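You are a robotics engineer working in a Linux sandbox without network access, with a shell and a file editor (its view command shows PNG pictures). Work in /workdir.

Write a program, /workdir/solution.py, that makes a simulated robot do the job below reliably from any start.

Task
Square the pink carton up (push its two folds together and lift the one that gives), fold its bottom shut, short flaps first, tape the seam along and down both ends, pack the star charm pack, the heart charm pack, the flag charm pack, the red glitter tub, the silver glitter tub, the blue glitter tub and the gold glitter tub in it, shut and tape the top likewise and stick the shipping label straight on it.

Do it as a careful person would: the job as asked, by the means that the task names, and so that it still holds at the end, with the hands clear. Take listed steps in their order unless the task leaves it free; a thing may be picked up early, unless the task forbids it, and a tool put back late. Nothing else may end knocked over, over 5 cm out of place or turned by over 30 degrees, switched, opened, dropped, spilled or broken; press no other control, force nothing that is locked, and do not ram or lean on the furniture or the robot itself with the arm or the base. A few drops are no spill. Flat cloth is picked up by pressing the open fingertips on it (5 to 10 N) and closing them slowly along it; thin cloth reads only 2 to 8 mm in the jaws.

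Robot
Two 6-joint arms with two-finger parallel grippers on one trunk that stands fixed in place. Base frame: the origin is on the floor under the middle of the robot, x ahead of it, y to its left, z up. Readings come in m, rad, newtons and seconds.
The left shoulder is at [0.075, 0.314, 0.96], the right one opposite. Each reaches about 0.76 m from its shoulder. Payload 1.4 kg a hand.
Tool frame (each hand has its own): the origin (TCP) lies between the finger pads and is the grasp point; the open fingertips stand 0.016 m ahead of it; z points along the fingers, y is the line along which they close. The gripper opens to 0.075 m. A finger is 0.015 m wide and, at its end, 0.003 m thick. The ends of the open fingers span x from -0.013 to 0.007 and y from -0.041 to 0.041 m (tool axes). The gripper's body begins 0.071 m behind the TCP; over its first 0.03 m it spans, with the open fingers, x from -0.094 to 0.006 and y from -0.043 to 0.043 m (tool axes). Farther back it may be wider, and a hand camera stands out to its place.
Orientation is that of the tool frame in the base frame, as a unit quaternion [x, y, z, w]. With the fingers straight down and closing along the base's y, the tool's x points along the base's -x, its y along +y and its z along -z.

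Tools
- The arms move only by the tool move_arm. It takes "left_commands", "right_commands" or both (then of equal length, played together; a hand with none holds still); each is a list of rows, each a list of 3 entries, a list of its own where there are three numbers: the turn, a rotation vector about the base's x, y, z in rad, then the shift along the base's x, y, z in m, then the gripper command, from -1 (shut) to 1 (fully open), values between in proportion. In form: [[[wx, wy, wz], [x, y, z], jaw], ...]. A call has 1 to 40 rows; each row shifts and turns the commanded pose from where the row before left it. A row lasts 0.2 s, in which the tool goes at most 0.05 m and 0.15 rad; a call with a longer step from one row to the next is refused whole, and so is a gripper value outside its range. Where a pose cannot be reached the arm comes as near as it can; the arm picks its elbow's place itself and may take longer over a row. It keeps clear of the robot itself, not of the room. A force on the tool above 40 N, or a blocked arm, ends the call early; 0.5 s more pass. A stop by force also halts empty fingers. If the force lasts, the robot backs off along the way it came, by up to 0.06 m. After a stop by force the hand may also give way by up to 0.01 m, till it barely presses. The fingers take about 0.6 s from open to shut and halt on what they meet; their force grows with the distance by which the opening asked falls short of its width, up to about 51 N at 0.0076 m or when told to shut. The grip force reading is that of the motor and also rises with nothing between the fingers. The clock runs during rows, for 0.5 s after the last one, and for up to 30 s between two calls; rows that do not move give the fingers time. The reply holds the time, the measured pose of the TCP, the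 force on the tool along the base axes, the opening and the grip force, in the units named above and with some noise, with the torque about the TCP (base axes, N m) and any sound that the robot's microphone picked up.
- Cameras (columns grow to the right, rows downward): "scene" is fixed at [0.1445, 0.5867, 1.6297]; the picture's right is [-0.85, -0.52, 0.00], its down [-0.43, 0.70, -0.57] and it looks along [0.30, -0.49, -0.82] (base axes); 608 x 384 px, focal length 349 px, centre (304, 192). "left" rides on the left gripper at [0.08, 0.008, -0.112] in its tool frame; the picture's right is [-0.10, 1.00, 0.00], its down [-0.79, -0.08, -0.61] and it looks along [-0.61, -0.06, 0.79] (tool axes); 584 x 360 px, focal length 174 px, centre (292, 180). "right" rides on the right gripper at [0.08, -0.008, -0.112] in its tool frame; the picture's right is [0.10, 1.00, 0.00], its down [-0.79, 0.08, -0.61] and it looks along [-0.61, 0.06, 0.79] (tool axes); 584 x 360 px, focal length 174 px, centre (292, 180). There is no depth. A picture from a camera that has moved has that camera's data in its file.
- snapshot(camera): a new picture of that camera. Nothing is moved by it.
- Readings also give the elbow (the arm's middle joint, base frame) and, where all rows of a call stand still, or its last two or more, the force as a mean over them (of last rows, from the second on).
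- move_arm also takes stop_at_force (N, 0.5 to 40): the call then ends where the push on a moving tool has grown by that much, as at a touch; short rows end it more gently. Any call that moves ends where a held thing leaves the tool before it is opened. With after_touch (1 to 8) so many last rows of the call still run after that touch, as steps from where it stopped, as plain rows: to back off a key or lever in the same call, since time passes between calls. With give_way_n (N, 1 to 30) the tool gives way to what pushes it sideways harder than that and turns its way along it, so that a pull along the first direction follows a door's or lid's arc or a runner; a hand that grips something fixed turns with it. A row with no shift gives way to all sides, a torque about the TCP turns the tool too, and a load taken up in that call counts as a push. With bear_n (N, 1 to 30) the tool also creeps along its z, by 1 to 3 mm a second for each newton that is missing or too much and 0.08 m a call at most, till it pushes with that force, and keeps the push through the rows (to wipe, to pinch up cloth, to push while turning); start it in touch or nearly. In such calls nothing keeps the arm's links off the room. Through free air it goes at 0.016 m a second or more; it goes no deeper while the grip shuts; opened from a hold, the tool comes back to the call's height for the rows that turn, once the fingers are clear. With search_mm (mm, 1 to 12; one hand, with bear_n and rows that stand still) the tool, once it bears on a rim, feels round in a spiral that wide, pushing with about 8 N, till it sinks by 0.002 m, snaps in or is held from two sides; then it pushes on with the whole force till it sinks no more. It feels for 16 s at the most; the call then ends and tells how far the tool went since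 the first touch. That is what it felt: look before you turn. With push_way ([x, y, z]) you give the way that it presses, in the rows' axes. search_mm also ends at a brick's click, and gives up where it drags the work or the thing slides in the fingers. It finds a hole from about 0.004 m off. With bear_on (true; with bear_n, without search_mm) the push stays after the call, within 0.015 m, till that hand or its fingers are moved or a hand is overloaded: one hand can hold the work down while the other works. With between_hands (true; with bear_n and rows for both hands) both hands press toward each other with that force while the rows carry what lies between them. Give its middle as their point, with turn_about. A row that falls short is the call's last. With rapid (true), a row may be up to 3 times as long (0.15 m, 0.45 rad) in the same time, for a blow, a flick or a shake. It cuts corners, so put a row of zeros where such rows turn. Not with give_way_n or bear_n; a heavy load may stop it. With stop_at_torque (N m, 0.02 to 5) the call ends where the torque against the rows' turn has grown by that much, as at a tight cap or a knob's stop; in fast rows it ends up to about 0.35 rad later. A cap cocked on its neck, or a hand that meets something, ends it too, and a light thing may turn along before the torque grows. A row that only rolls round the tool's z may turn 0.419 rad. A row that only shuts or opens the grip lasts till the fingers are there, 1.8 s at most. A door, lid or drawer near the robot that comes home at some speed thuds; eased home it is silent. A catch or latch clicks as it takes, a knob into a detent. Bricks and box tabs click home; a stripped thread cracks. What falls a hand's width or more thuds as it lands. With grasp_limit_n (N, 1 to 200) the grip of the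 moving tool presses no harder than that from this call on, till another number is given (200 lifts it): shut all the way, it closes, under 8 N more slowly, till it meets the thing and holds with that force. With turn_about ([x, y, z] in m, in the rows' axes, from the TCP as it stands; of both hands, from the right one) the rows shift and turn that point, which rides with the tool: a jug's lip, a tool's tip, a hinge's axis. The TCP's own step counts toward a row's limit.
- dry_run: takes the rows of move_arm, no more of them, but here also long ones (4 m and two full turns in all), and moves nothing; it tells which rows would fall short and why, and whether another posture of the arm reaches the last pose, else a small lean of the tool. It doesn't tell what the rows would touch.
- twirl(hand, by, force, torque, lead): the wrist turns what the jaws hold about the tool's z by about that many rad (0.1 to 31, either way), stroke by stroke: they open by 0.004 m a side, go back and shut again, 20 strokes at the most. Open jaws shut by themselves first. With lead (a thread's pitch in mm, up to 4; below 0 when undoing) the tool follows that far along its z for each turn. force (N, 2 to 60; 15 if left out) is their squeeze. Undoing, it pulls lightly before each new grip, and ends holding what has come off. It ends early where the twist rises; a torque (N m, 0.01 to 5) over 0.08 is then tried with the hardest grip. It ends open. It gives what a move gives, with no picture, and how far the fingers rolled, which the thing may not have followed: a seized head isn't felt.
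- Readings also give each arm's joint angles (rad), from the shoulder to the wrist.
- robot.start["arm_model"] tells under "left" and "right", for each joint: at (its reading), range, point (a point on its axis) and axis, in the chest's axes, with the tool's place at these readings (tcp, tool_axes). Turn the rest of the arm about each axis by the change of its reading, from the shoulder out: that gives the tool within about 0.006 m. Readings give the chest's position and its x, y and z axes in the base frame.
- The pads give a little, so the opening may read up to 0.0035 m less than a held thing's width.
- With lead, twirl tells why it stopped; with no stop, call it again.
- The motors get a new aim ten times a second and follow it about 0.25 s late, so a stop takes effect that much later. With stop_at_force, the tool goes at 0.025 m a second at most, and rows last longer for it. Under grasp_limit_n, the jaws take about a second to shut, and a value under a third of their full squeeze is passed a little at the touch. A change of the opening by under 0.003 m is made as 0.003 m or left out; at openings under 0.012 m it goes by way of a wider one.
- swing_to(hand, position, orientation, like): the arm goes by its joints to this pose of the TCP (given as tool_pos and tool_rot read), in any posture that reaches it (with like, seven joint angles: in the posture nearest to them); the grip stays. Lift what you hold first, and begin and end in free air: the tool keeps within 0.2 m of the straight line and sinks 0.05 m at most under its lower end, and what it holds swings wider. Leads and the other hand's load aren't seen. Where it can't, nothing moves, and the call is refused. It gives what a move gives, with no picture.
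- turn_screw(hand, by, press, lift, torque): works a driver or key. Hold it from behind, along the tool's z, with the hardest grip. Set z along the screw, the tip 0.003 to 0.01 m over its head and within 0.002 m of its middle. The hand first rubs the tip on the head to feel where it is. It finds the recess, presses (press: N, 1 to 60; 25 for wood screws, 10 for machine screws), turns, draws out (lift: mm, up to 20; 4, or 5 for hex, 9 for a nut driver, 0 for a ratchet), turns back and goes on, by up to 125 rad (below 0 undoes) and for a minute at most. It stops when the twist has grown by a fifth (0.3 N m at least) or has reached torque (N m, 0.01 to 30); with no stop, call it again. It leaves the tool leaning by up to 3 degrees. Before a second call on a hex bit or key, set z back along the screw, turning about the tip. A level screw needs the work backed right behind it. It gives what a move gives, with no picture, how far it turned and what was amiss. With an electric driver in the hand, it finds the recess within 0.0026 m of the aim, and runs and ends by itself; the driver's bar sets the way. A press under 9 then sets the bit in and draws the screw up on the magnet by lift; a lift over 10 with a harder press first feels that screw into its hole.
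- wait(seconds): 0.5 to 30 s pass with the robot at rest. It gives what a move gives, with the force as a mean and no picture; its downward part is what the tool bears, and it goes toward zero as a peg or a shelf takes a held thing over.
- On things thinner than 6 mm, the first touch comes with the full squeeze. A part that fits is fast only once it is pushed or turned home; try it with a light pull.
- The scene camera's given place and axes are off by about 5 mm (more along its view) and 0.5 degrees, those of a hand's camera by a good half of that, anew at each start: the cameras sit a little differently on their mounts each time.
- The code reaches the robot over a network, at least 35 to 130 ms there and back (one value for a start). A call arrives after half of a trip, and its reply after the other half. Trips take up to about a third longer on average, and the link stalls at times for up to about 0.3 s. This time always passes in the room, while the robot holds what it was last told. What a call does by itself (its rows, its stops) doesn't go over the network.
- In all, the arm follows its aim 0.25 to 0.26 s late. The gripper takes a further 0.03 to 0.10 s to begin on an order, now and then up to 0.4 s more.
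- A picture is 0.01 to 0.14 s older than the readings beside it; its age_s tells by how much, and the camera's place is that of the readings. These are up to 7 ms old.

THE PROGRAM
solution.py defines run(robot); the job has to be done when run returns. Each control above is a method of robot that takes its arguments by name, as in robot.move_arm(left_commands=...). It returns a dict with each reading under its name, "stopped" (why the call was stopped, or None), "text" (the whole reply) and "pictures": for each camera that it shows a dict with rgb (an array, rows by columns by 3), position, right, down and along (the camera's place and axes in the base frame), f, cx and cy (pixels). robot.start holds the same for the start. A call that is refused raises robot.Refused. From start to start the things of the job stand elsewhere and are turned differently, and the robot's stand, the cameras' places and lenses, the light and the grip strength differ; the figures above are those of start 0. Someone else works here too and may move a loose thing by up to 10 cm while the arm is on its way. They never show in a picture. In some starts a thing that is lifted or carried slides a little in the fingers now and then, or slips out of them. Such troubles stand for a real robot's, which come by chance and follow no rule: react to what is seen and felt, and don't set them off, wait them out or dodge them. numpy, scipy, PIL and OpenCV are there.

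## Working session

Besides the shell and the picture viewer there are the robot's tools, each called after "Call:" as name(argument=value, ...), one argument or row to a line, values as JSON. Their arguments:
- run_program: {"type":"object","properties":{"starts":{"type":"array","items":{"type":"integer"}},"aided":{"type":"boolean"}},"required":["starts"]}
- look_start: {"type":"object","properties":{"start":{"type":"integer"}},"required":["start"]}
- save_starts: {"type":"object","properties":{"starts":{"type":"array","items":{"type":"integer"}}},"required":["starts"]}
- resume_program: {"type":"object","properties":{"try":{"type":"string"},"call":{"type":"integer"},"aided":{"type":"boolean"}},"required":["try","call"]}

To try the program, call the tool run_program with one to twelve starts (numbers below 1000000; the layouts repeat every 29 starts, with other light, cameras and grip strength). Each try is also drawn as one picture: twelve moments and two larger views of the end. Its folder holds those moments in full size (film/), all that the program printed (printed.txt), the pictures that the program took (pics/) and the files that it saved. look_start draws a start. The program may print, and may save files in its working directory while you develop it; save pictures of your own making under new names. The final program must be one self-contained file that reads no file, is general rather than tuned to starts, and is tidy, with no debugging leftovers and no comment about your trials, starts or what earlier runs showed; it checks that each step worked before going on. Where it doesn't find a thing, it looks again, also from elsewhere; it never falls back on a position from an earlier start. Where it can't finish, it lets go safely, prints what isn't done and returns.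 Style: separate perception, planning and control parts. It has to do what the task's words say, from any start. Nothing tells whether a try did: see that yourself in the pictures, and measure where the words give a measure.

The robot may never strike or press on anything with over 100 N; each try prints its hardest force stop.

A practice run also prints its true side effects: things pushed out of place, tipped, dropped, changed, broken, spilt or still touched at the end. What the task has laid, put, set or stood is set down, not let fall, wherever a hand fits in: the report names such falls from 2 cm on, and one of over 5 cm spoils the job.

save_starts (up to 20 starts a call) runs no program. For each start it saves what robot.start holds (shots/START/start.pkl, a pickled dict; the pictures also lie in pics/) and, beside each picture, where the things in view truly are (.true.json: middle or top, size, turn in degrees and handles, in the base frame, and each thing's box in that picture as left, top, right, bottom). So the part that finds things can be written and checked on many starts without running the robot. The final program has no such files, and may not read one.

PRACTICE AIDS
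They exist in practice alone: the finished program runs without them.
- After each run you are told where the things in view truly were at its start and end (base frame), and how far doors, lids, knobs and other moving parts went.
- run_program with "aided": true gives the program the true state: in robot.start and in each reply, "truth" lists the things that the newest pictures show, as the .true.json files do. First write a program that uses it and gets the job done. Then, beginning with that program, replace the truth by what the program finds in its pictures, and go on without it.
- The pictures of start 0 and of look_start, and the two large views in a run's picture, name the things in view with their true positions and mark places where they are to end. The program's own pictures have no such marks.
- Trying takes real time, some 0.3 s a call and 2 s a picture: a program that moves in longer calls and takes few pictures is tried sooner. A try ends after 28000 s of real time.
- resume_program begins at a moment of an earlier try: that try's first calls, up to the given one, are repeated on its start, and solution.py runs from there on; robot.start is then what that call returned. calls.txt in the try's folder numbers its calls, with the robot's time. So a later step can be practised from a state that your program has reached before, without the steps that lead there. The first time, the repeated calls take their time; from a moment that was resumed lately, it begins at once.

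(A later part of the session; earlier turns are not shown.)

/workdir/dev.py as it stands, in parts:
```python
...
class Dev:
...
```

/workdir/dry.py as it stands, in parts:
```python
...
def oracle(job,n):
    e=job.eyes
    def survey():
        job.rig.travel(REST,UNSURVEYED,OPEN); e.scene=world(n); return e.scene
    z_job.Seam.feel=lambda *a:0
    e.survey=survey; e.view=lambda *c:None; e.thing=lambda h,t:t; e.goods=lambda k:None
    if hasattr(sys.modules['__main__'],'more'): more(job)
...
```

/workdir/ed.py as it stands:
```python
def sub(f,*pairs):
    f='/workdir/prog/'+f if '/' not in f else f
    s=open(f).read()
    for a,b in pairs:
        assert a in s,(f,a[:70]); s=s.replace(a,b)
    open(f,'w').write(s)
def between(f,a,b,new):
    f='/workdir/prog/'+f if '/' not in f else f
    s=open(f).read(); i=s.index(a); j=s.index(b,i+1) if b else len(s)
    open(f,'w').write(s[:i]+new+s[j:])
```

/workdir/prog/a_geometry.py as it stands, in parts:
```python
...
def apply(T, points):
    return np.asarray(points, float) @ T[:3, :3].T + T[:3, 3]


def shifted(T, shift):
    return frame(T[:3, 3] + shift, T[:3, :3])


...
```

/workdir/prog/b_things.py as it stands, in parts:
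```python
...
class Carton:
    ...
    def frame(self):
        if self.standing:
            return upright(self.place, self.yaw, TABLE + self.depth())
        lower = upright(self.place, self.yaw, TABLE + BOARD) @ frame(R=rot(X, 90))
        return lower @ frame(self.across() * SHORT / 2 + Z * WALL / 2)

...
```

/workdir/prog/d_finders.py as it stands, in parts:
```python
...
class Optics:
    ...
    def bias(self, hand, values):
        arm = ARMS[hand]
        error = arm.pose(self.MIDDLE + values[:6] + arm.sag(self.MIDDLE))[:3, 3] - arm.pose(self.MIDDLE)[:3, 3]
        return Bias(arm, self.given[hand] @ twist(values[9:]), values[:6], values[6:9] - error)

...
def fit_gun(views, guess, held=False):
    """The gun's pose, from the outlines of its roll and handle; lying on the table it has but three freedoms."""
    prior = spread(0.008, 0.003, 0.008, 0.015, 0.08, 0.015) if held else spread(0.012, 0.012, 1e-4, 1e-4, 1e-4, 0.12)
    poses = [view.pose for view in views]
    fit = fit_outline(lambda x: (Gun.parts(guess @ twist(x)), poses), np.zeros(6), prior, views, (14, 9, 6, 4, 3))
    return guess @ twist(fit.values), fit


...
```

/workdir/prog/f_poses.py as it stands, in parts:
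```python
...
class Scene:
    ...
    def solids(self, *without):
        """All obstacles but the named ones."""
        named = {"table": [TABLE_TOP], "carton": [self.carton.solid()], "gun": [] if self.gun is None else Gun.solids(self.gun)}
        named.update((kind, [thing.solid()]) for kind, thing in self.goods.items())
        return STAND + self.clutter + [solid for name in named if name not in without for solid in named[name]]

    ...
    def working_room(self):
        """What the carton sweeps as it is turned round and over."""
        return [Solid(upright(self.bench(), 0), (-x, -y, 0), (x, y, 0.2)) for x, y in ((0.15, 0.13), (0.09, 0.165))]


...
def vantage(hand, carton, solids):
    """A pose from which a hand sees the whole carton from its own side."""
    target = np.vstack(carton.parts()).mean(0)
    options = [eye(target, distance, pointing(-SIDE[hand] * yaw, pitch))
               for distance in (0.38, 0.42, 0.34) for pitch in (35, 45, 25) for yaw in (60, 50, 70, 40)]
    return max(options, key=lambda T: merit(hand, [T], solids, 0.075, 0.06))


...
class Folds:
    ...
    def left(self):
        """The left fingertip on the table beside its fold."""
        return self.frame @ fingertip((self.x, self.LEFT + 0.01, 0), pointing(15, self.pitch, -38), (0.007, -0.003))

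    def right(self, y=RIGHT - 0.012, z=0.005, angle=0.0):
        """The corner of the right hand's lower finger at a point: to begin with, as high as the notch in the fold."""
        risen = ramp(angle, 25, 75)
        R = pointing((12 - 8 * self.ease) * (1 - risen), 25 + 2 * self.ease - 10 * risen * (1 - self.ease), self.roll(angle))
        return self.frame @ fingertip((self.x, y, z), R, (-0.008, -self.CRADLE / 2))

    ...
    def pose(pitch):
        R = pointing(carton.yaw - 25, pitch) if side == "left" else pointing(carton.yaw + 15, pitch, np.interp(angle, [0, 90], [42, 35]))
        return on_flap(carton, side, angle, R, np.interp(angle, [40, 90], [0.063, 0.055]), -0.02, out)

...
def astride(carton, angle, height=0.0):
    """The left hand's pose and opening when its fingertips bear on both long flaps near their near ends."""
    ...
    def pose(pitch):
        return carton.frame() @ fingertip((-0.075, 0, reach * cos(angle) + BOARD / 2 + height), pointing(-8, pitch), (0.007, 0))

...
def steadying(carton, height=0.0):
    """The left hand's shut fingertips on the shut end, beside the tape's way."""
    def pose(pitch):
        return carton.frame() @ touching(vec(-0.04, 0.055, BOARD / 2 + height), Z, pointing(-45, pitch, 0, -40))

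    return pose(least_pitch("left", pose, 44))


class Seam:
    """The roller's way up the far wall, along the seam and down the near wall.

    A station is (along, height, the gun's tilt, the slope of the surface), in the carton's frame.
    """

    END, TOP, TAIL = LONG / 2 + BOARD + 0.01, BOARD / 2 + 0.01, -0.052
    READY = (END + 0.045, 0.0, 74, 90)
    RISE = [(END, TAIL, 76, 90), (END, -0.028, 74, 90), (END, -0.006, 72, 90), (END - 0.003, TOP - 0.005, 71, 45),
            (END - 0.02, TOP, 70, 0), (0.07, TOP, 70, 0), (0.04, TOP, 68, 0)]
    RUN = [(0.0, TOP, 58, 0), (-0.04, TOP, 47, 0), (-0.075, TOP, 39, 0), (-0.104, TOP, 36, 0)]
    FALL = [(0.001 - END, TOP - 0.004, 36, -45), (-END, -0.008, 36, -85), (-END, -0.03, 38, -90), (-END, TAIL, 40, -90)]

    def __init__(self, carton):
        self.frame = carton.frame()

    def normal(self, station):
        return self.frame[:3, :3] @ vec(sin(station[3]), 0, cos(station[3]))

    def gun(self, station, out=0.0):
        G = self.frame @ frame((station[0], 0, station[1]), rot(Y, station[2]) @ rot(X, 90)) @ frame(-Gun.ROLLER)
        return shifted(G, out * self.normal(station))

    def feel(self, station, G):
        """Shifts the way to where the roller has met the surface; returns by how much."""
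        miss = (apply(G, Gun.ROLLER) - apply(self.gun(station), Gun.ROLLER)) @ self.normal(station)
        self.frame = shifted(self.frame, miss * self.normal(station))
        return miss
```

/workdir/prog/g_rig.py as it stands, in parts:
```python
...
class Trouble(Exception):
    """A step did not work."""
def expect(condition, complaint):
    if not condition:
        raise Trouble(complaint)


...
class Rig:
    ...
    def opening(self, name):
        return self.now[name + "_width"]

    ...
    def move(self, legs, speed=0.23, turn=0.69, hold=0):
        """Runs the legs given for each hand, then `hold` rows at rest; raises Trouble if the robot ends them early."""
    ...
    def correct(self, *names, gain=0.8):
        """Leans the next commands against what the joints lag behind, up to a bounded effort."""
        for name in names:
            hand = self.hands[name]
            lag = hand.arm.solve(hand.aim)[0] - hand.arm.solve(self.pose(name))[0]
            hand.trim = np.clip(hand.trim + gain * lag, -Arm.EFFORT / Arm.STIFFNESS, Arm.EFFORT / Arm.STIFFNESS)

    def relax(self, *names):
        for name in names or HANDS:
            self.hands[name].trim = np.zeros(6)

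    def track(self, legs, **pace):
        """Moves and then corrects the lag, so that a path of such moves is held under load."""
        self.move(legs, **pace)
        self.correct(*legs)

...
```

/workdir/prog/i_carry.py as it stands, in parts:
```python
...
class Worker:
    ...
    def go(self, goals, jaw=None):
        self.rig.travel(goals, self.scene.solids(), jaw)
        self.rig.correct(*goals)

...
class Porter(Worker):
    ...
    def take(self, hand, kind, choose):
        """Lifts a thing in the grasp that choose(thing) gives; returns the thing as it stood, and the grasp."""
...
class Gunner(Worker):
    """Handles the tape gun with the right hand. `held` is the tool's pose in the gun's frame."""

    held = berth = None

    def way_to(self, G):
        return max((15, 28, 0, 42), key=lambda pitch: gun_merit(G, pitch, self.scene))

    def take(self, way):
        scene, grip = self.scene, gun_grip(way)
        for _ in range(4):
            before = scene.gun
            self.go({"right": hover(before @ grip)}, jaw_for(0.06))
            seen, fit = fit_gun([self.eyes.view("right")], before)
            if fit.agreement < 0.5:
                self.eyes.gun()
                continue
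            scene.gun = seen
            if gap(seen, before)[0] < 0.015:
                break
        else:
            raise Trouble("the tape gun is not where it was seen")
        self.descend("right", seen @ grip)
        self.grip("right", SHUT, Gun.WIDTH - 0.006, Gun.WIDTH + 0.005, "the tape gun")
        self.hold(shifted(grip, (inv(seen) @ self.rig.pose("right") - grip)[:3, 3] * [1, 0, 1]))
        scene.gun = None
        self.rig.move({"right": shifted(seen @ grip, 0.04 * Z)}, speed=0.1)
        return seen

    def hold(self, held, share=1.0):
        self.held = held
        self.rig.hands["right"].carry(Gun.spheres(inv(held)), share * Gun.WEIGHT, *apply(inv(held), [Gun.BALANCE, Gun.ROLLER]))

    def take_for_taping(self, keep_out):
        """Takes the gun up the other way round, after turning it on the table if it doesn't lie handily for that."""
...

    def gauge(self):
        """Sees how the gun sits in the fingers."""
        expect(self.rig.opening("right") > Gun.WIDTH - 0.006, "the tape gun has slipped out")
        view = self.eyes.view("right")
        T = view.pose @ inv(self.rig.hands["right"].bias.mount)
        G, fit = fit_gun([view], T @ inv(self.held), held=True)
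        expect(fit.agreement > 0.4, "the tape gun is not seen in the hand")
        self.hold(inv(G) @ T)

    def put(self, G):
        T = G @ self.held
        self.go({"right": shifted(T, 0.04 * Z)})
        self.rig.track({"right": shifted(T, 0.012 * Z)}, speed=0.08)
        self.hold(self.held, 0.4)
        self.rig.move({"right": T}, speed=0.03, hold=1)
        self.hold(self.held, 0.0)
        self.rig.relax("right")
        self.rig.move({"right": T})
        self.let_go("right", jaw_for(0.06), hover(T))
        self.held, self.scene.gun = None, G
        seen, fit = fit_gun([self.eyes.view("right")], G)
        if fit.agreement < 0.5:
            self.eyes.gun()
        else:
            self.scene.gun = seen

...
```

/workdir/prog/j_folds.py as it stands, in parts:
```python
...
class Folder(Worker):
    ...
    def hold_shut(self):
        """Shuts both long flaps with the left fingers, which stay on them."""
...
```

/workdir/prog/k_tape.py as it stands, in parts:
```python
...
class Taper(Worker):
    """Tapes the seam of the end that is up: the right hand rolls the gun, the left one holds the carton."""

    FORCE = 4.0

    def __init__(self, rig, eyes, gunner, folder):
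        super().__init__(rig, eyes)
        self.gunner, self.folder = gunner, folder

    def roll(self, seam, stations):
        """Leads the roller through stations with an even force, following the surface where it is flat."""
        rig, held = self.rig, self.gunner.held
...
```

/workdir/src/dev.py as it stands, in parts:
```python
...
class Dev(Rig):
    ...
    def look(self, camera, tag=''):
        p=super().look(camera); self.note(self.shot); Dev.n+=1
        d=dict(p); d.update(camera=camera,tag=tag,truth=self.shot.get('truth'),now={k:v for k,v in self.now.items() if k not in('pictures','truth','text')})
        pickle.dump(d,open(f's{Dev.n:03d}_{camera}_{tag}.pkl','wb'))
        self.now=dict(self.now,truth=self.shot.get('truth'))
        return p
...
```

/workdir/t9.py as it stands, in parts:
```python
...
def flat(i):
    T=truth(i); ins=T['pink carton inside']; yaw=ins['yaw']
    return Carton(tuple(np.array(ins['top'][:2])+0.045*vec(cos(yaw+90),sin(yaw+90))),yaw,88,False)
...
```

```bash
cd /workdir && python3 - <<'E'
from ed import *
between('f_poses.py','class Seam:',None,'''class Seam:
    """The roller's way up the far wall, along the seam and down the near wall.

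    A station is (along, height, the gun's tilt, the slope of the surface, the share of the force), in the carton's frame.
    The roller is drawn over the near edge without force, since the soft wrist would snap off it.
    """

    END, TOP, TAIL = LONG / 2 + BOARD + 0.01, BOARD / 2 + 0.01, -0.054
    READY, START = (END + 0.045, 0.0, 74, 90, 0), (END, TAIL, 76, 90, 1)
    RISE = [(END, -0.028, 74, 90, 1), (END, -0.006, 72, 90, 1), (END - 0.003, TOP - 0.005, 71, 45, 1),
            (END - 0.02, TOP, 70, 0, 1), (0.07, TOP, 70, 0, 1), (0.04, TOP, 68, 0, 1)]
    RUN = [(0.0, TOP, 58, 0, 1), (-0.04, TOP, 47, 0, 1), (-0.075, TOP, 39, 0, 1), (-0.106, TOP, 36, 0, 1)]
    FALL = [(0.004 - END, TOP, 36, 0, 0.25), (-0.004 - END, TOP - 0.005, 36, -45, 0), (-0.003 - END, -0.005, 36, -90, 0),
            (-END, -0.005, 36, -90, 1), (-END, -0.03, 38, -90, 1), (-END, TAIL, 40, -90, 1)]
    CUT = [(-LONG / 2 - BOARD - 0.01, -0.054, tilt, -90, 1) for tilt in (50, 58, 65, 72)]

    def __init__(self, carton):
        self.frame = carton.frame()

    def normal(self, station):
        return self.frame[:3, :3] @ vec(sin(station[3]), 0, cos(station[3]))

    def gun(self, station, out=0.0):
        G = self.frame @ frame((station[0], 0, station[1]), rot(Y, station[2]) @ rot(X, 90)) @ frame(-Gun.ROLLER)
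        return shifted(G, out * self.normal(station))

    def miss(self, station, G):
        """How far the roller of a gun is from a station."""
        return apply(G, Gun.ROLLER) - apply(self.gun(station), Gun.ROLLER)

    def feel(self, station, G):
        """Shifts the way to where the roller has met the surface; returns by how much."""
        miss = self.miss(station, G) @ self.normal(station)
        self.frame = shifted(self.frame, miss * self.normal(station))
        return miss
''')
between('k_tape.py','    FORCE = 4.0',None,'''    FORCE = 5.5

    def __init__(self, rig, eyes, gunner, folder):
        super().__init__(rig, eyes)
        self.gunner, self.folder = gunner, folder

    def press(self, seam, station, force):
        self.rig.move({"right": (seam.gun(station) @ self.gunner.held, -force * seam.normal(station))}, speed=0.05)

    def roll(self, seam, stations):
        """Leads the roller through stations with an even force, following the surface where it is flat."""
        rig, held = self.rig, self.gunner.held
        for station in stations:
            *_, slope, share = station
            for _ in range(3):
                self.press(seam, station, share * self.FORCE)
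                if share == 1 and slope % 90:
                    break
                if share == 1:
                    expect(abs(seam.feel(station, rig.pose("right") @ inv(held))) < 0.025, "the roller lost the carton")
                    rig.hands["right"].aim = seam.gun(station) @ held
                rig.correct("right", gain=0.5 if share == 1 else 0.8)
                if share == 1 or np.linalg.norm(seam.miss(station, rig.pose("right") @ inv(held))) < 0.006:
                    break

    def prepare(self):
        scene, gunner = self.scene, self.gunner
        self.go({"left": vantage("left", scene.carton, scene.solids())})
        gunner.take_for_taping(scene.working_room())
        self.go({"right": Seam(scene.carton).gun(Seam.READY) @ gunner.held})
        gunner.gauge()
        self.eyes.carton(scene.carton, ["left"], lean=2)
        self.folder.hold_shut()

    def start(self, seam):
        """Presses the tape's end on the far wall, harder and harder till it is heard to take."""
        rig, held = self.rig, self.gunner.held
        rig.track({"right": [seam.gun(Seam.READY) @ held, seam.gun(Seam.START, 0.015) @ held]}, speed=0.1)
        rig.move({"left": -14 * Z})
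        rig.correct("right")
        rig.heard = ""
        for force in (3, 5.5, 7, 8.5, 10):
            self.press(seam, Seam.START, force)
            if force > 3 and "rip" in rig.heard:
                return
        raise Trouble("the tape doesn't take")

    def tape(self):
        rig, scene, gunner = self.rig, self.scene, self.gunner
        carton = scene.carton
        seam = Seam(carton)
        self.start(seam)
        self.roll(seam, [Seam.START] + Seam.RISE)
        rig.relax("left")
        rig.move({"left": [astride(carton, 90, 0.02)[0], (steadying(carton, 0.025), SHUT)]}, speed=0.12)
        rig.correct("left")
        rig.move({"left": [steadying(carton, 0.002), (steadying(carton), -14 * Z)]}, speed=0.05)
        rig.correct("left", gain=0.5)
        self.roll(seam, Seam.RUN + Seam.FALL)
        for last in Seam.CUT:
            self.roll(seam, [last])
            if "snap" in rig.heard:
                break
        rig.relax()
        rig.move({"right": seam.gun(last, 0.02) @ gunner.held}, speed=0.06)
        rig.move({"left": steadying(carton, 0.05), "right": shifted(seam.gun(last, 0.03), 0.09 * Z) @ gunner.held}, speed=0.12)
        expect("snap" in rig.heard, "the tape was not cut")
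        gunner.put(gunner.berth)
        self.eyes.carton(scene.carton, lean=2, loose=HANDS)
''')
sub('i_carry.py',('''    held = berth = None
''','''    held = berth = first_hold = first_look = None
'''),('''        scene.gun = None
        self.rig.move({"right": shifted(seen''','''        scene.gun, self.first_hold = None, self.held
        self.first_look = self.look()
        self.rig.move({"right": shifted(seen'''))
between('i_carry.py','    def gauge(self):','    def put(self, G):','''    def look(self):
        """The tool's pose in the gun's frame, as the hand's own camera makes it out."""
        expect(self.rig.opening("right") > Gun.WIDTH - 0.006, "the tape gun has slipped out")
        view = self.eyes.view("right")
        T = view.pose @ inv(self.rig.hands["right"].bias.mount)
        G, fit = fit_gun([view], T @ inv(self.first_hold), held=True)
        return inv(G) @ T if fit.agreement > 0.4 else None

    def gauge(self):
        """Sees how far the gun has slid in the fingers since they shut."""
        now = self.look()
        if now is not None and self.first_look is not None:
            self.hold(self.first_hold @ inv(self.first_look) @ now)

''')
sub('./dry.py',("e.view=lambda *c:None;","e.view=lambda *c:None; job.gunner.look=lambda:None; job.taper.start=lambda seam:job.rig.move({'right':[seam.gun(s)@job.gunner.held for s in (Seam.READY,Seam.START)]});"),("z_job.Seam.feel=lambda *a:0","z_job.Seam.feel=lambda *a:0; z_job.Seam.miss=lambda *a:0*Z"))
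E
python3 dry.py -f "take the gun" 10 6 2>&1 | tail -5
cat > solution.py <<'E'
import sys; sys.path.insert(0,'/workdir')
from dev import *
def run(robot):
    d=Dev(robot,verbose=('tape',),peek=('tape',))
    g=d.job.gunner; g.hold(frame(R=rot(Y,-4))@g.held if 0 else frame((0,0,0),rot(Y,-4))@g.held)
    d.run()
E
```

```text
   take the gun to tape the bottom: things -0.030@descend:25
6
t=315 cpu=10
   take the gun to tape the bottom: things -0.030@descend:25
   tape the bottom: clutter -0.009@press:18/r1
```

Call:
resume_program(
  try="047_start10",
  call=323,
  aided=true,
)

```text
start 10: the program ran to its end; ended at 445 s after 75 calls; force stops 0; side effects: none; picture: runs/048_start10/film.png
truly, at the start (base frame, m): pink carton middle [0.525, -0.135, 0.742], turned -90.0 degrees; star charm pack middle [0.608, 0.064, 0.753], turned 97.0 degrees; pink carton inside top [0.48, -0.135, 0.818], turned -90.0 degrees; heart charm pack middle [0.48, 0.141, 0.753], turned 152.0 degrees; flag charm pack middle [0.499, 0.049, 0.753], turned 60.0 degrees; red glitter tub middle [0.576, 0.169, 0.758], turned -143.0 degrees; silver glitter tub middle [0.391, 0.151, 0.758], turned -126.0 degrees; blue glitter tub middle [0.662, 0.222, 0.758], turned -32.0 degrees; gold glitter tub middle [0.388, 0.042, 0.758], turned 94.0 degrees; shipping label middle [0.673, 0.12, 0.815], turned -90.0 degrees; pink carton left bottom flap middle [0.44, -0.1, 0.748], turned to 0.0 degrees (shut 90.0, open 0.0); pink carton front bottom flap middle [0.436, -0.135, 0.742], turned to 0.0 degrees (shut 90.0, open 0.0); pink carton back bottom flap middle [0.436, -0.285, 0.751], turned to 0.0 degrees (shut 90.0, open 0.0); ball of twine middle [0.5, 0.35, 0.775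], turned 40.0 degrees; pink carton left wall middle [0.525, -0.1, 0.748], turned to 2.0 degrees (shut 90.0, open 0.0); pink carton right bottom flap middle [0.44, -0.32, 0.744], turned to -0.0 degrees (shut 90.0, open 0.0)
truly, at the end (base frame, m): pink carton middle [0.556, -0.061, 0.866], turned 157.0 degrees; pink carton inside top [0.526, -0.131, 0.911], turned 157.0 degrees; heart charm pack middle [0.483, 0.187, 0.753], turned 153.0 degrees; flag charm pack middle [0.409, 0.246, 0.753], turned 60.0 degrees; silver glitter tub middle [0.391, 0.151, 0.758], turned -126.0 degrees; blue glitter tub middle [0.662, 0.222, 0.758], turned -32.0 degrees; gold glitter tub middle [0.542, 0.245, 0.758], turned 154.0 degrees; shipping label middle [0.673, 0.12, 0.815], turned -90.0 degrees; pink carton right bottom flap middle [0.455, -0.103, 0.913], turned to 90.0 degrees (shut 90.0, open 0.0); pink carton back bottom flap middle [0.506, -0.165, 0.917], turned to 90.2 degrees (shut 90.0, open 0.0); pink carton front bottom flap middle [0.541, -0.096, 0.917], turned to 90.3 degrees (shut 90.0, open 0.0); pink carton right wall middle [0.421, -0.087, 0.866], turned to 87.8 degrees (shut 90.0, open 0.0); pink carton back wall middle [0.491, -0.2, 0.866], turned to 92.2 degrees (shut 90.0, open 0.0); pink carton left bottom flap middle [0.592, -0.158, 0.913], turned to 90.0 degrees (shut 90.0, open 0.0); pink carton right top flap middle [0.421, -0.087, 0.782], turned to 0.0 degrees (shut 90.0, open 0.0); pink carton back top flap middle [0.492, -0.2, 0.778], turned to 0.4 degrees (shut 90.0, open 0.0)
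truly, parts that move: pink carton left bottom flap turns from 90 (shut) to 0 (open) degrees: 0 at the start, 0 to 90 on the way, 90 at the end; pink carton front bottom flap turns from 90 (shut) to 0 (open) degrees: 0 at the start, 0 to 90.3 on the way, 90.3 at the end; pink carton back bottom flap turns from 90 (shut) to 0 (open) degrees: 0 at the start, 0 to 90.3 on the way, 90.2 at the end; pink carton left wall turns from 90 (shut) to 0 (open) degrees: 2 at the start, 2 to 87.8 on the way, 87.8 at the end; pink carton right bottom flap turns from 90 (shut) to 0 (open) degrees: -0 at the start, -0 to 90 on the way, 90 at the end; pink carton right wall turns from 90 (shut) to 0 (open) degrees: 87.8 at the start, 87.8 to 87.9 on the way, 87.8 at the end; pink carton back wall turns from 90 (shut) to 0 (open) degrees: 92.2 at the start, 92.1 to 92.2 on the way, 92.2 at the end; pink carton right top flap turns from 90 (shut) to 0 (open) degrees: 0 at the start, 0 to 0 on the way, 0 at the end
                                                                                                                                                                                                                                                                                                                                                                                                                                                                                                                                                                                                                                                                                                                                                                                                                                                                                                                                                                                                                                                                                                                                                                                                                                                                                                                                                                                                                                             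                                                                                                                                                                                                                                                                                                                                                                                                                                                                                                                                                                                                                                                                                                                                                                                                                                                                                                                                                                                                                                                                                                                                                     .
```

```bash
cd /workdir && cut -c1-170 runs/048_start10/printed.txt | sed 's/ t90.*//; s/ G([^)]*)//; s/ w22//' | tr -d '\r' | awk '/heard/{printf " %s",$3$4$5$6; next}{printf "\n%s",$0}' | cut -c1-150; python3 -c "
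from PIL import Image
import glob
fs=sorted(glob.glob('runs/048_start10/pics/*left.png'))+sorted(glob.glob('runs/048_start10/pics/*right.png'))[-1:]+sorted(glob.glob('runs/048_start10/pics/*scene.png'))[-1:]+sorted(glob.glob('runs/048_start10/film/*.png'))[-1:]
W=Image.new('RGB',(1240,780))
for i,f in enumerate(fs[-4:]): W.paste(Image.open(f).convert('RGB'),(600*(i%2),380*(i//2)))
W.save('v/a.png')"
```

```text
[379] start:48 r(611,-200,1060) e(-3,0,-8) F(9,-1,-2) R(131,-8,-62) dG(0,0,1) Rt(139,-8,-60) | C(550,-74,866) y148
[380] start:49 l(438,-98,934) e(1,0,-2) F(-2,2,10) w41 R(138,-3,-59) dG(1,0,1) Rt(142,-5,-58) | C(550,-74,866) y148
[382] press:18 r(601,-191,1074) e(0,1,5) F(9,-2,-1) R(125,5,-49) dG(1,0,0) Rt(124,2,-48) | C(550,-74,866) y148 'rip'}
[382] press:18 r(603,-191,1075) e(2,1,6) F(9,-2,-4) R(128,7,-48) dG(0,0,-1) Rt(125,2,-48) | C(550,-73,866) y148
[384] press:18 r(603,-191,1075) e(1,1,7) F(9,-4,-4) R(128,6,-47) dG(0,0,0) Rt(126,2,-47) | C(550,-73,867) y148 'rip'}
[385] press:18 r(602,-188,1098) e(3,2,4) F(4,-3,-7) R(128,10,-24) dG(0,-1,0) Rt(125,4,-24) | C(549,-73,867) y148 'rip'}
[386] press:18 r(596,-185,1117) e(3,1,2) F(3,-3,-6) R(127,7,-4) dG(0,0,-1) Rt(124,3,-5) | C(549,-73,867) y148 'rip'}
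[388] press:18 r(588,-182,1126) e(1,1,-2) F(5,-2,-1) R(121,3,5) dG(0,0,0) Rt(119,-2,5) | C(550,-73,866) y148
[389] press:18 r(572,-177,1125) e(2,-6,-7) F(8,-1,2) R(111,-11,5) dG(2,-1,1) Rt(112,-16,6) | C(550,-73,866) y148 'rip'}
[391] press:18 r(544,-156,1125) e(3,-2,0) F(4,0,3) R(85,-1,7) dG(1,0,1) Rt(87,-4,9) | C(550,-73,866) y148 'rip'}
[393] press:18 r(508,-132,1126) e(-2,2,1) F(4,0,3) R(43,3,7) dG(1,-1,1) Rt(44,-2,9) | C(550,-73,866) y148
[395] tape:65 l(502,-59,961) e(5,3,-1) F(-7,4,-3) w0 R(42,2,7) dG(1,-1,0) Rt(43,-2,9) | C(550,-73,866) y148
[397] tape:67 l(488,-62,931) e(-9,-1,-5) F(1,2,17) w0 R(42,2,7) dG(0,0,1) Rt(44,-2,9) | C(549,-74,866) y148 'rip,rip'}
[399] press:18 r(444,-93,1117) e(-3,2,1) F(3,1,3) R(-3,3,7) dG(0,-1,1) Rt(-2,-2,9) | C(549,-75,866) y148 'rip'}
[402] press:18 r(381,-54,1099) e(-2,2,1) F(3,3,2) R(-40,2,7) dG(1,0,1) Rt(-41,-1,9) | C(549,-75,866) y148 'rip'}
[404] press:18 r(333,-25,1081) e(-1,0,1) F(2,1,2) R(-73,1,8) dG(1,0,0) Rt(-74,-2,9) | C(549,-75,866) y148 'rip'}
[406] press:18 r(300,-5,1074) e(-1,0,0) F(1,-1,2) R(-103,-1,8) dG(1,0,0) Rt(-103,-4,9) | C(549,-75,866) y148
[407] press:18 r(287,3,1072) e(-2,0,-3) F(0,-5,-6) R(-121,1,2) dG(1,0,1) Rt(-120,-1,5) | C(549,-75,866) y148
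[408] press:18 r(289,3,1075) e(0,0,0) F(0,-4,-7) R(-119,1,6) dG(1,0,1) Rt(-119,-1,8) | C(549,-75,866) y148
[409] press:18 r(284,7,1073) e(1,0,3) F(1,0,-2) R(-121,0,8) dG(0,-1,1) Rt(-120,-4,10) | C(549,-75,866) y148
[410] press:18 r(284,7,1062) e(1,1,5) F(0,0,0) R(-120,2,-1) dG(1,0,1) Rt(-121,0,1) | C(549,-75,866) y148
[411] press:18 r(284,7,1062) e(1,1,5) F(0,1,-3) R(-120,3,-2) dG(0,0,1) Rt(-122,1,1) | C(549,-75,866) y148
[412] press:18 r(283,7,1059) e(0,1,1) F(0,5,-3) R(-124,2,-8) dG(1,0,1) Rt(-125,0,-8) | C(549,-75,866) y148 'rip'}
[413] press:18 r(285,5,1054) e(-1,0,-3) F(-4,6,-3) R(-124,0,-15) dG(0,0,2) Rt(-122,-3,-10) | C(550,-75,866) y149 'rip'}
[415] press:18 r(286,2,1035) e(-1,-2,-3) F(-6,2,-4) R(-121,-6,-33) dG(0,0,1) Rt(-121,-8,-29) | C(552,-76,866) y150 'rip'}
[416] press:18 r(294,-3,1016) e(0,-3,-2) F(-7,3,-1) R(-116,-6,-57) dG(1,0,1) Rt(-116,-7,-52) | C(555,-75,866) y151 'snap'}
[418] press:18 r(326,-21,1037) e(3,-3,-2) F(-8,2,-6) R(-109,-2,-58) dG(0,0,2) Rt(-107,-4,-53) | C(563,-70,866) y155
[419] tape:75 r(310,-12,1036) e(-1,0,-3) F(0,0,-7) R(-129,-2,-60) dG(1,0,0) Rt(-130,-1,-58) | C(562,-71,866) y155
[421] tape:76 l(499,-60,979) e(3,1,-7) F(2,-1,-2) w0 r(302,-5,1130) e(-1,1,1) F(0,-3,-8) R(-141,2,33) dG(1,-1,0) Rt(-141,-3,33) | C(556,-61,866) y157
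[430] put:175 r(377,-680,775) e(-3,1,2) F(-2,0,-2) R(316,-374,-137) dG(1,-2,0) Rt(320,-375,-134) | C(556,-61,866) y157
[431] put:177 r(382,-681,763) e(2,0,2) F(-4,6,3) R(321,-372,-144) dG(0,-2,-1) Rt(323,-374,-140) | C(556,-61,866) y157
[432] put:180 r(382,-681,764) e(3,0,3) F(3,-6,0) R(322,-373,-141) dG(1,-2,0) Rt(324,-374,-140) | C(556,-61,866) y157
[434] let_go:34 r(380,-680,762) e(1,1,1) F(2,-6,0) w60 R(319,-372,-145) dG(1,-2,6) Rt(311,-360,-140) | C(556,-61,866) y157
/workdir/gt.py:8: RuntimeWarning: invalid value encountered in arccos
  return np.r_[(R@vec(-0.094,-0.0175,0)-(vec(*t['handles'][0])-t['centre']))*1e3, (np.degrees(np.arccos(R[2,2]))-t['tilt'])*2, wrap(bearing(R[:,0])-t[
[436] let_go:35 r(373,-686,828) e(1,-1,-3) F(1,0,-2) w60 R(316,-381,-80) dG(0,0,6) Rt(311,-358,-149) | C(556,-61,866) y157
   gun [1] (427,-639,769) y31 d(3,1,0)(0,0,5) a0.54 n78 err(-2,0,0) 0.2
   carton [2, 3, 4] (524,-130) y-23 l2 f(75,92,90,90) a0.81 n249 err(1,1,1) -0.1 | C(556,-61,866) y157
     left=49     right=-47   carton [2, 3, 4] (524,-130) y-23 l2 f(51,-47,90,90) a0.67 n197 err(0,1,1) -0.1 | C(556,-61,866) y157
     left=49     right=-47== 10 tape the bottom: t=444.6 call 398
                                                                                                                                                      
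```

View /workdir/v/a.png

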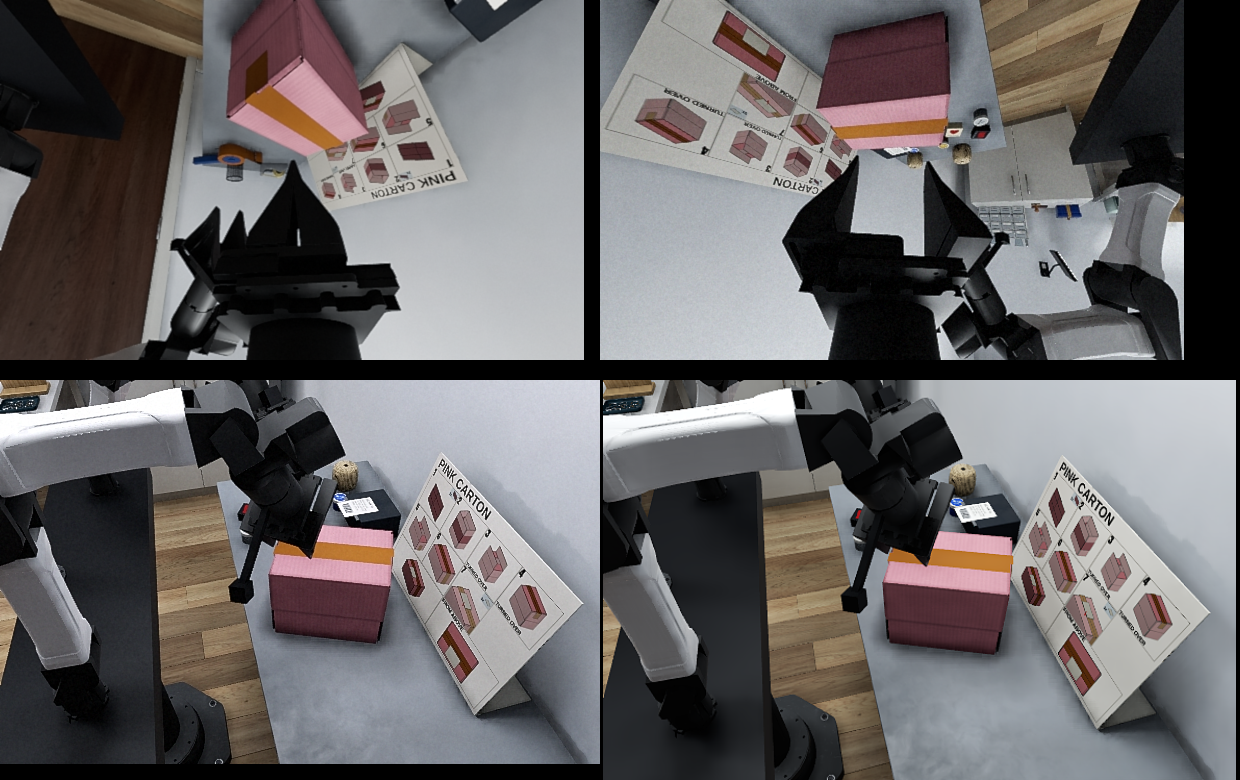

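```bash
cd /workdir && python3 -c "
from PIL import Image
import glob
a=Image.open(sorted(glob.glob('runs/048_start10/pics/*left.png'))[-1]).convert('RGB').crop((200,0,400,170)).resize((800,680),Image.LANCZOS)
b=Image.open(sorted(glob.glob('runs/048_start10/pics/*right.png'))[-1]).convert('RGB').crop((190,0,370,170)).resize((720,680),Image.LANCZOS)
W=Image.new('RGB',(1520,680));W.paste(a,(0,0));W.paste(b,(800,0));W.save('v/a.png')"; grep -n "class View" -B40 -A22 prog/c_sight.py
```

```text
1-from b_things import *
2-
3-# ---------------------------------------------------------------------------------------------------------------------
4-# Perception: pictures, and fitting the outlines of models to them
5-# ---------------------------------------------------------------------------------------------------------------------
6-
7-BALL = np.array([unit(p) for p in itertools.product((-1, 0, 1), repeat=3) if any(p)])
8-
9-
10-def sample(image, pixels):
11-    flat = np.asarray(pixels, np.float32).reshape(-1, 2).clip(-1e4, 1e4)
12-    padded = np.resize(flat, (-(-len(flat) // 1024) * 1024, 2)).reshape(-1, 1024, 2)
13-    values = cv2.remap(image, padded[..., 0], padded[..., 1], cv2.INTER_LINEAR, borderMode=cv2.BORDER_REPLICATE)
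14-    return values.reshape((-1,) + image.shape[2:])[:len(flat)].reshape(np.shape(pixels)[:-1] + image.shape[2:])
15-
16-
17-def balanced(rgb):
18-    """The picture with its colour cast taken out, judged by the grey table and walls."""
19-    few = rgb[::3, ::3].reshape(-1, 3)
20-    log = np.log(few + 4)
21-    red, blue = log[:, 0] - log[:, 1], log[:, 2] - log[:, 1]
22-    grey = (few[:, 1] > 50) & (few.max(1) < 250) & (abs(red) < 0.13) & (abs(blue) < 0.2)
23-    cast = vec(np.median(red[grey]), 0, np.median(blue[grey])) if grey.sum() > 300 else np.zeros(3)
24-    return (rgb * np.exp(-cast)).astype(np.float32)
25-
26-
27-def grid(low, high, height, step):
28-    """Level points in rows along x and columns along y."""
29-    x, y = np.meshgrid(*(np.arange(a, b, step) for a, b in zip(low, high)), indexing="ij")
30-    return np.dstack([x, y, np.full_like(x, height)])
31-
32-
33-def camera_pose(picture):
34-    return frame(picture["position"], axes(picture["along"], x=picture["right"]))
35-
36-
37:class View:
38-    """A picture, the pose of the camera that took it, and which of its pixels the robot itself hides."""
39-
40-    # Ranges of log(red / green) and log(blue / green), and a mix of the channels that steps across the colour's edge.
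41-    COLOURS = {"pink": ((0.15, 0.85), (-0.06, 0.35), (1.0, -1.8, 0.8)),
42-               "orange": ((0.3, 1.5), (-4.0, -0.55), (0.7, 0.3, -1.0)),
43-               "blue": ((-4.0, -0.25), (0.3, 3.0), (-1.0, 0.0, 1.0))}
44-
45-    def __init__(self, camera, picture):
46-        self.camera, self.given = camera, camera_pose(picture)
47-        self.pose = self.given
48-        self.rgb = cv2.GaussianBlur(balanced(np.asarray(picture["rgb"], np.float32)), (0, 0), 0.6)
49-        self.f, self.centre = picture["f"], vec(picture["cx"] - 0.5, picture["cy"] - 0.5)
50-        self.clear = np.zeros(self.rgb.shape[:2], np.float32)
51-        self.clear[2:-2, 2:-2] = 1
52-        self.layers = {}
53-
54-    def pixels(self, local):
55-        return local[..., :2] / np.maximum(local[..., 2:], 2e-3) * self.f + self.centre
56-
57-    def project(self, points):
58-        return self.pixels(apply(inv(self.pose), points))
59-
```

View /workdir/v/a.png

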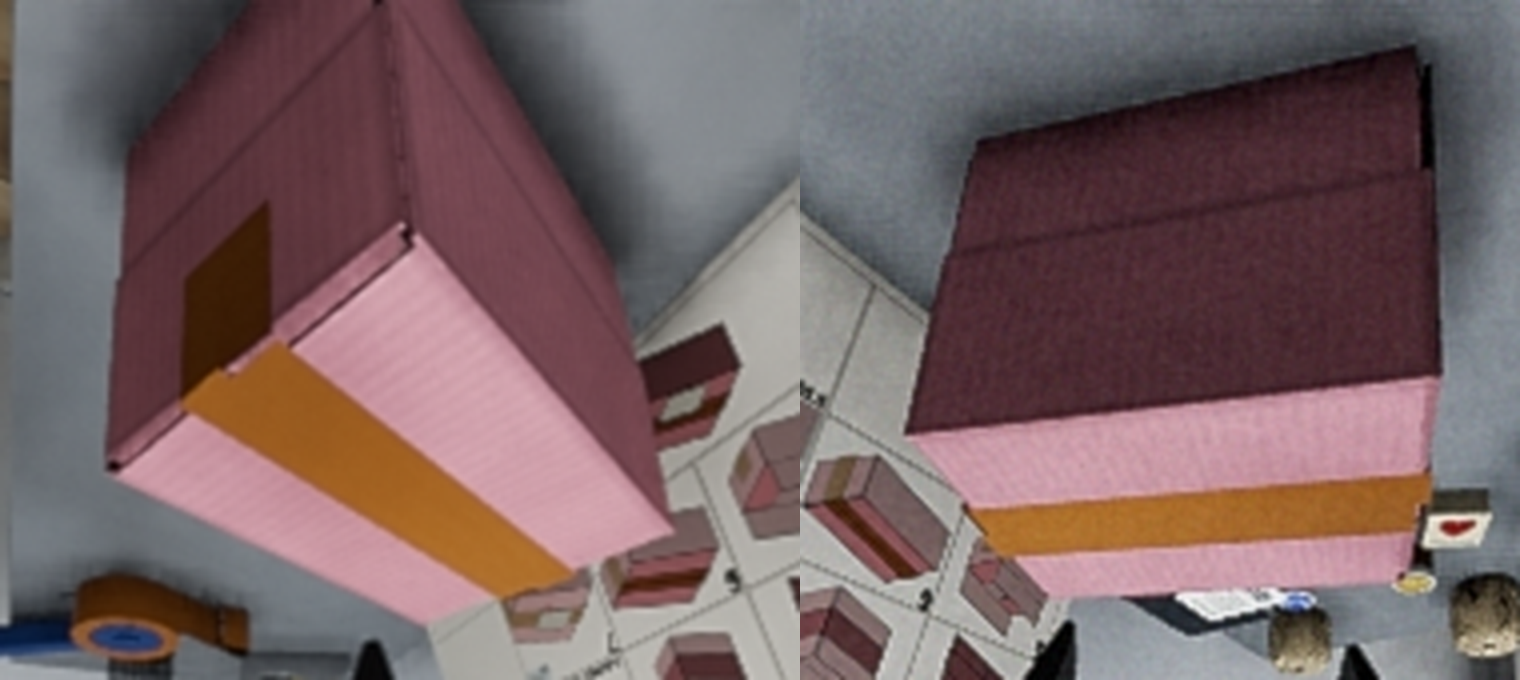

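```bash
cd /workdir && sed -n 1,180p prog/b_things.py
```

```text
from a_geometry import *

# ---------------------------------------------------------------------------------------------------------------------
# Models of the robot's hands and of the things of the job
# ---------------------------------------------------------------------------------------------------------------------

TIP = vec(0.0, 0.0, 0.016)
TIP_CORNERS = block((-0.008, -0.003, 0.016), (0.007, 0.003, 0.016))[::2]
HAND_BALLS = np.array([(-0.035, 0.0, -0.052, 0.036), (-0.044, 0.0, -0.1, 0.052), (-0.044, 0.0, -0.14, 0.045),
                       (0.03, 0.0, -0.125, 0.022), (0.085, 0.0, -0.12, 0.028)])
FINGER_BALLS = np.array([(-0.002, 0.002, 0.009, 0.008), (-0.008, 0.005, -0.008, 0.014), (-0.02, 0.006, -0.03, 0.023)])


def balls(hand, q, opening, load=()):
    """Spheres (x, y, z, radius) that wrap a forearm, its hand and what it carries."""
    _, elbow, pitch, centre, T = ARMS[hand].links(q)
    fingers = [(FINGER_BALLS + [0, opening / 2, 0, 0]) * [1, side, 1, 1] for side in (1, -1)]
    local = np.vstack([HAND_BALLS, *fingers, np.reshape(load, (-1, 4))])
    arm = [[*(elbow + s * (pitch - elbow)), 0.045] for s in np.linspace(0, 1, 5)] + [[*centre, 0.045]]
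    return np.vstack([np.column_stack([apply(T, local[:, :3]), local[:, 3]]), arm])


def finger_parts(opening):
    """The two fingers as a camera sees them, each in two convex pieces, in the tool's frame."""
    def section(depth, thickness):
        return block((-0.008 - 0.93 * depth, 0.0006, 0.016 - depth), (0.004, thickness, 0.016 - depth))[::2]

    tip, middle, root = section(0, 0.003), section(0.025, 0.0077), section(0.062, 0.023)
    return [(np.vstack(ends) + Y * opening / 2) * [1, side, 1] for side in (1, -1) for ends in ((tip, middle), (middle, root))]


def hand_parts(opening):
    roots = [block((-0.07, opening / 2, -0.072), (0.0, opening / 2 + 0.024, -0.046)) * [1, side, 1] for side in (1, -1)]
    body = [block((-0.094, -0.05, -0.095), (-0.004, 0.05, -0.062)), block((-0.075, -0.03, -0.15), (-0.01, 0.03, -0.09))]
    return finger_parts(opening) + roots + body


class Solid:
    """A box-shaped obstacle between two corners given in a frame."""

    def __init__(self, T, low, high):
        self.pose, self.back, self.low, self.high = T, inv(T), np.array(low, float), np.array(high, float)

    def corners(self):
        return apply(self.pose, block(self.low, self.high))

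    def distance(self, points):
        p = apply(self.back, points)
        beyond = np.maximum(self.low - p, p - self.high)
        return np.linalg.norm(np.maximum(beyond, 0), axis=-1) + np.minimum(beyond.max(-1), 0)


LONG, SHORT, WALL, FLAP, BOARD, SLOT = 0.22, 0.15, 0.102, 0.076, 0.0037, 0.003
SIDES = ("left", "right", "near", "far")


@dataclass(frozen=True)
class Carton:
    """The carton. Its frame lies in the rim of the end being worked on, x along the long walls, z out of that end.

    Standing, that end is up and `place` is under its middle; lying, it faces the robot at a yaw of -90 and `place`
    is the middle of the lower wall. `lean` is how far the short walls are from square, nearly 90 when it is flat.
    """

    place: tuple
    yaw: float
    lean: float = 0.0
    standing: bool = True
    floored: bool = False
    flaps: tuple = (0.0, 0.0, 0.0, 0.0)

    def folded(self, **angles):
        return replace(self, flaps=tuple(angles.get(side, angle) for side, angle in zip(SIDES, self.flaps)))

    def angle(self, side):
        return self.flaps[SIDES.index(side)]

    def across(self):
        return vec(sin(self.lean), cos(self.lean), 0)

    def depth(self):
        return WALL + (BOARD / 2 if self.floored else FLAP)

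    def frame(self):
        if self.standing:
            return upright(self.place, self.yaw, TABLE + self.depth())
        lower = upright(self.place, self.yaw, TABLE + BOARD) @ frame(R=rot(X, 90))
        return lower @ frame(self.across() * SHORT / 2 + Z * WALL / 2)

    def hinge(self, side):
        """The frame of a wall's upper hinge in the carton's own: y out of the wall, z along the open flap."""
        sign = 1 if side in ("left", "far") else -1
        if side in ("left", "right"):
            return frame(sign * (self.across() * SHORT / 2 + BOARD / 2 * Y), axes(Z, y=sign * Y))
        normal = sign * np.cross(self.across(), Z)
        return frame(sign * LONG / 2 * X + BOARD / 2 * normal - 0.004 * Z, axes(Z, y=normal))

    def flap(self, side, angle=None):
        """The frame of a flap folded inward by an angle: y out of its outer face, z from its hinge to its edge."""
        return self.frame() @ self.hinge(side) @ frame(R=rot(X, self.angle(side) if angle is None else angle))

    def parts(self):
        """The corners of the walls, of the flaps at the working end and of those at the other, four of each."""
        walls, upper, lower, whole = [], [], [], self.frame()
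        for side, angle in zip(SIDES, self.flaps):
            hinge = whole @ self.hinge(side)
            half, height = (LONG / 2, WALL) if side in ("left", "right") else (SHORT / 2, WALL - 0.008)
            flap = block((SLOT - half, -BOARD / 2, 0), (half - SLOT, BOARD / 2, FLAP))
            walls.append(apply(hinge, block((-half, -BOARD / 2, -height), (half, BOARD / 2, 0))))
            upper.append(apply(hinge @ frame(R=rot(X, angle)), flap))
            lower.append(apply(hinge @ frame(-height * Z, rot(X, 90 if self.floored else 180)), flap))
        return walls + upper + lower

    def upper_face(self):
        """The faces that are up while the carton lies flat."""
        return [part[[2, 3, 6, 7]] for part in self.parts()[::2]]

    def solid(self):
        points = apply(inv(self.frame()), np.vstack(self.parts()))
        return Solid(self.frame(), points.min(0), points.max(0))


def disc(u, v):
    return np.hypot(u, v)


def square(u, v):
    return np.maximum(abs(u), abs(v))


def oblong(u, v):
    return np.maximum(abs(u) - 0.015, abs(v))


@dataclass(frozen=True)
class Kind:
    """A thing that is known by its top: its height, half its width, and rings (from, to, colour) round its middle."""

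    name: str
    height: float
    half: float
    shape: object
    zones: tuple
    symmetry: float = 0.0


def pack(name, ground, emblem):
    zones = (-1, 0.008, emblem), (0.018, 0.0235, ground), (0.0235, 0.0265, "edge"), (0.027, 0.032, "not " + ground)
    return Kind(name + " charm pack", 0.026, 0.025, square, zones, 90.0)


def tub(name, lid):
    zones = (0.009, 0.015, lid), (0.017, 0.02, "pale"), (0.019, 0.022, "edge"), (0.023, 0.028, "not pale")
    return Kind(name + " glitter tub", 0.036, 0.02, disc, zones + ((0.021, 0.026, "not " + lid),))


GOODS = (pack("star", "teal", "pale"), pack("heart", "cream", "red"), pack("flag", "charcoal", "red"),
         tub("red", "red"), tub("silver", "white"), tub("blue", "blue"), tub("gold", "yellow"))
LABEL = Kind("shipping label", 0.075, 0.045, oblong,
             ((-1, 0.022, "pale"), (0.025, 0.029, "white"), (0.0285, 0.0315, "edge"), (0.032, 0.038, "not pale")), 180.0)
ROLL = Kind("tape roll", 0.053, 0.051, disc, ((0.01, 0.027, "blue"), (0.036, 0.048, "orange"), (0.049, 0.053, "edge")))


@dataclass(frozen=True)
class Thing:
    kind: Kind
    place: np.ndarray
    yaw: float = 0.0

    def solid(self):
        half = self.kind.half
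        return Solid(upright(self.place, self.yaw), (-half, -half, 0), (half, half, self.kind.height))


def feeder(label):
    """The box that holds the label out toward the robot, and the label's free end."""
    T = upright(label.place, wrap(label.yaw, 180))
    return [Solid(T, (-0.022, -0.06, 0), (0.1, 0.06, LABEL.height)), Solid(T, (-0.046, -0.031, 0.068), (0, 0.031, 0.08))]
```

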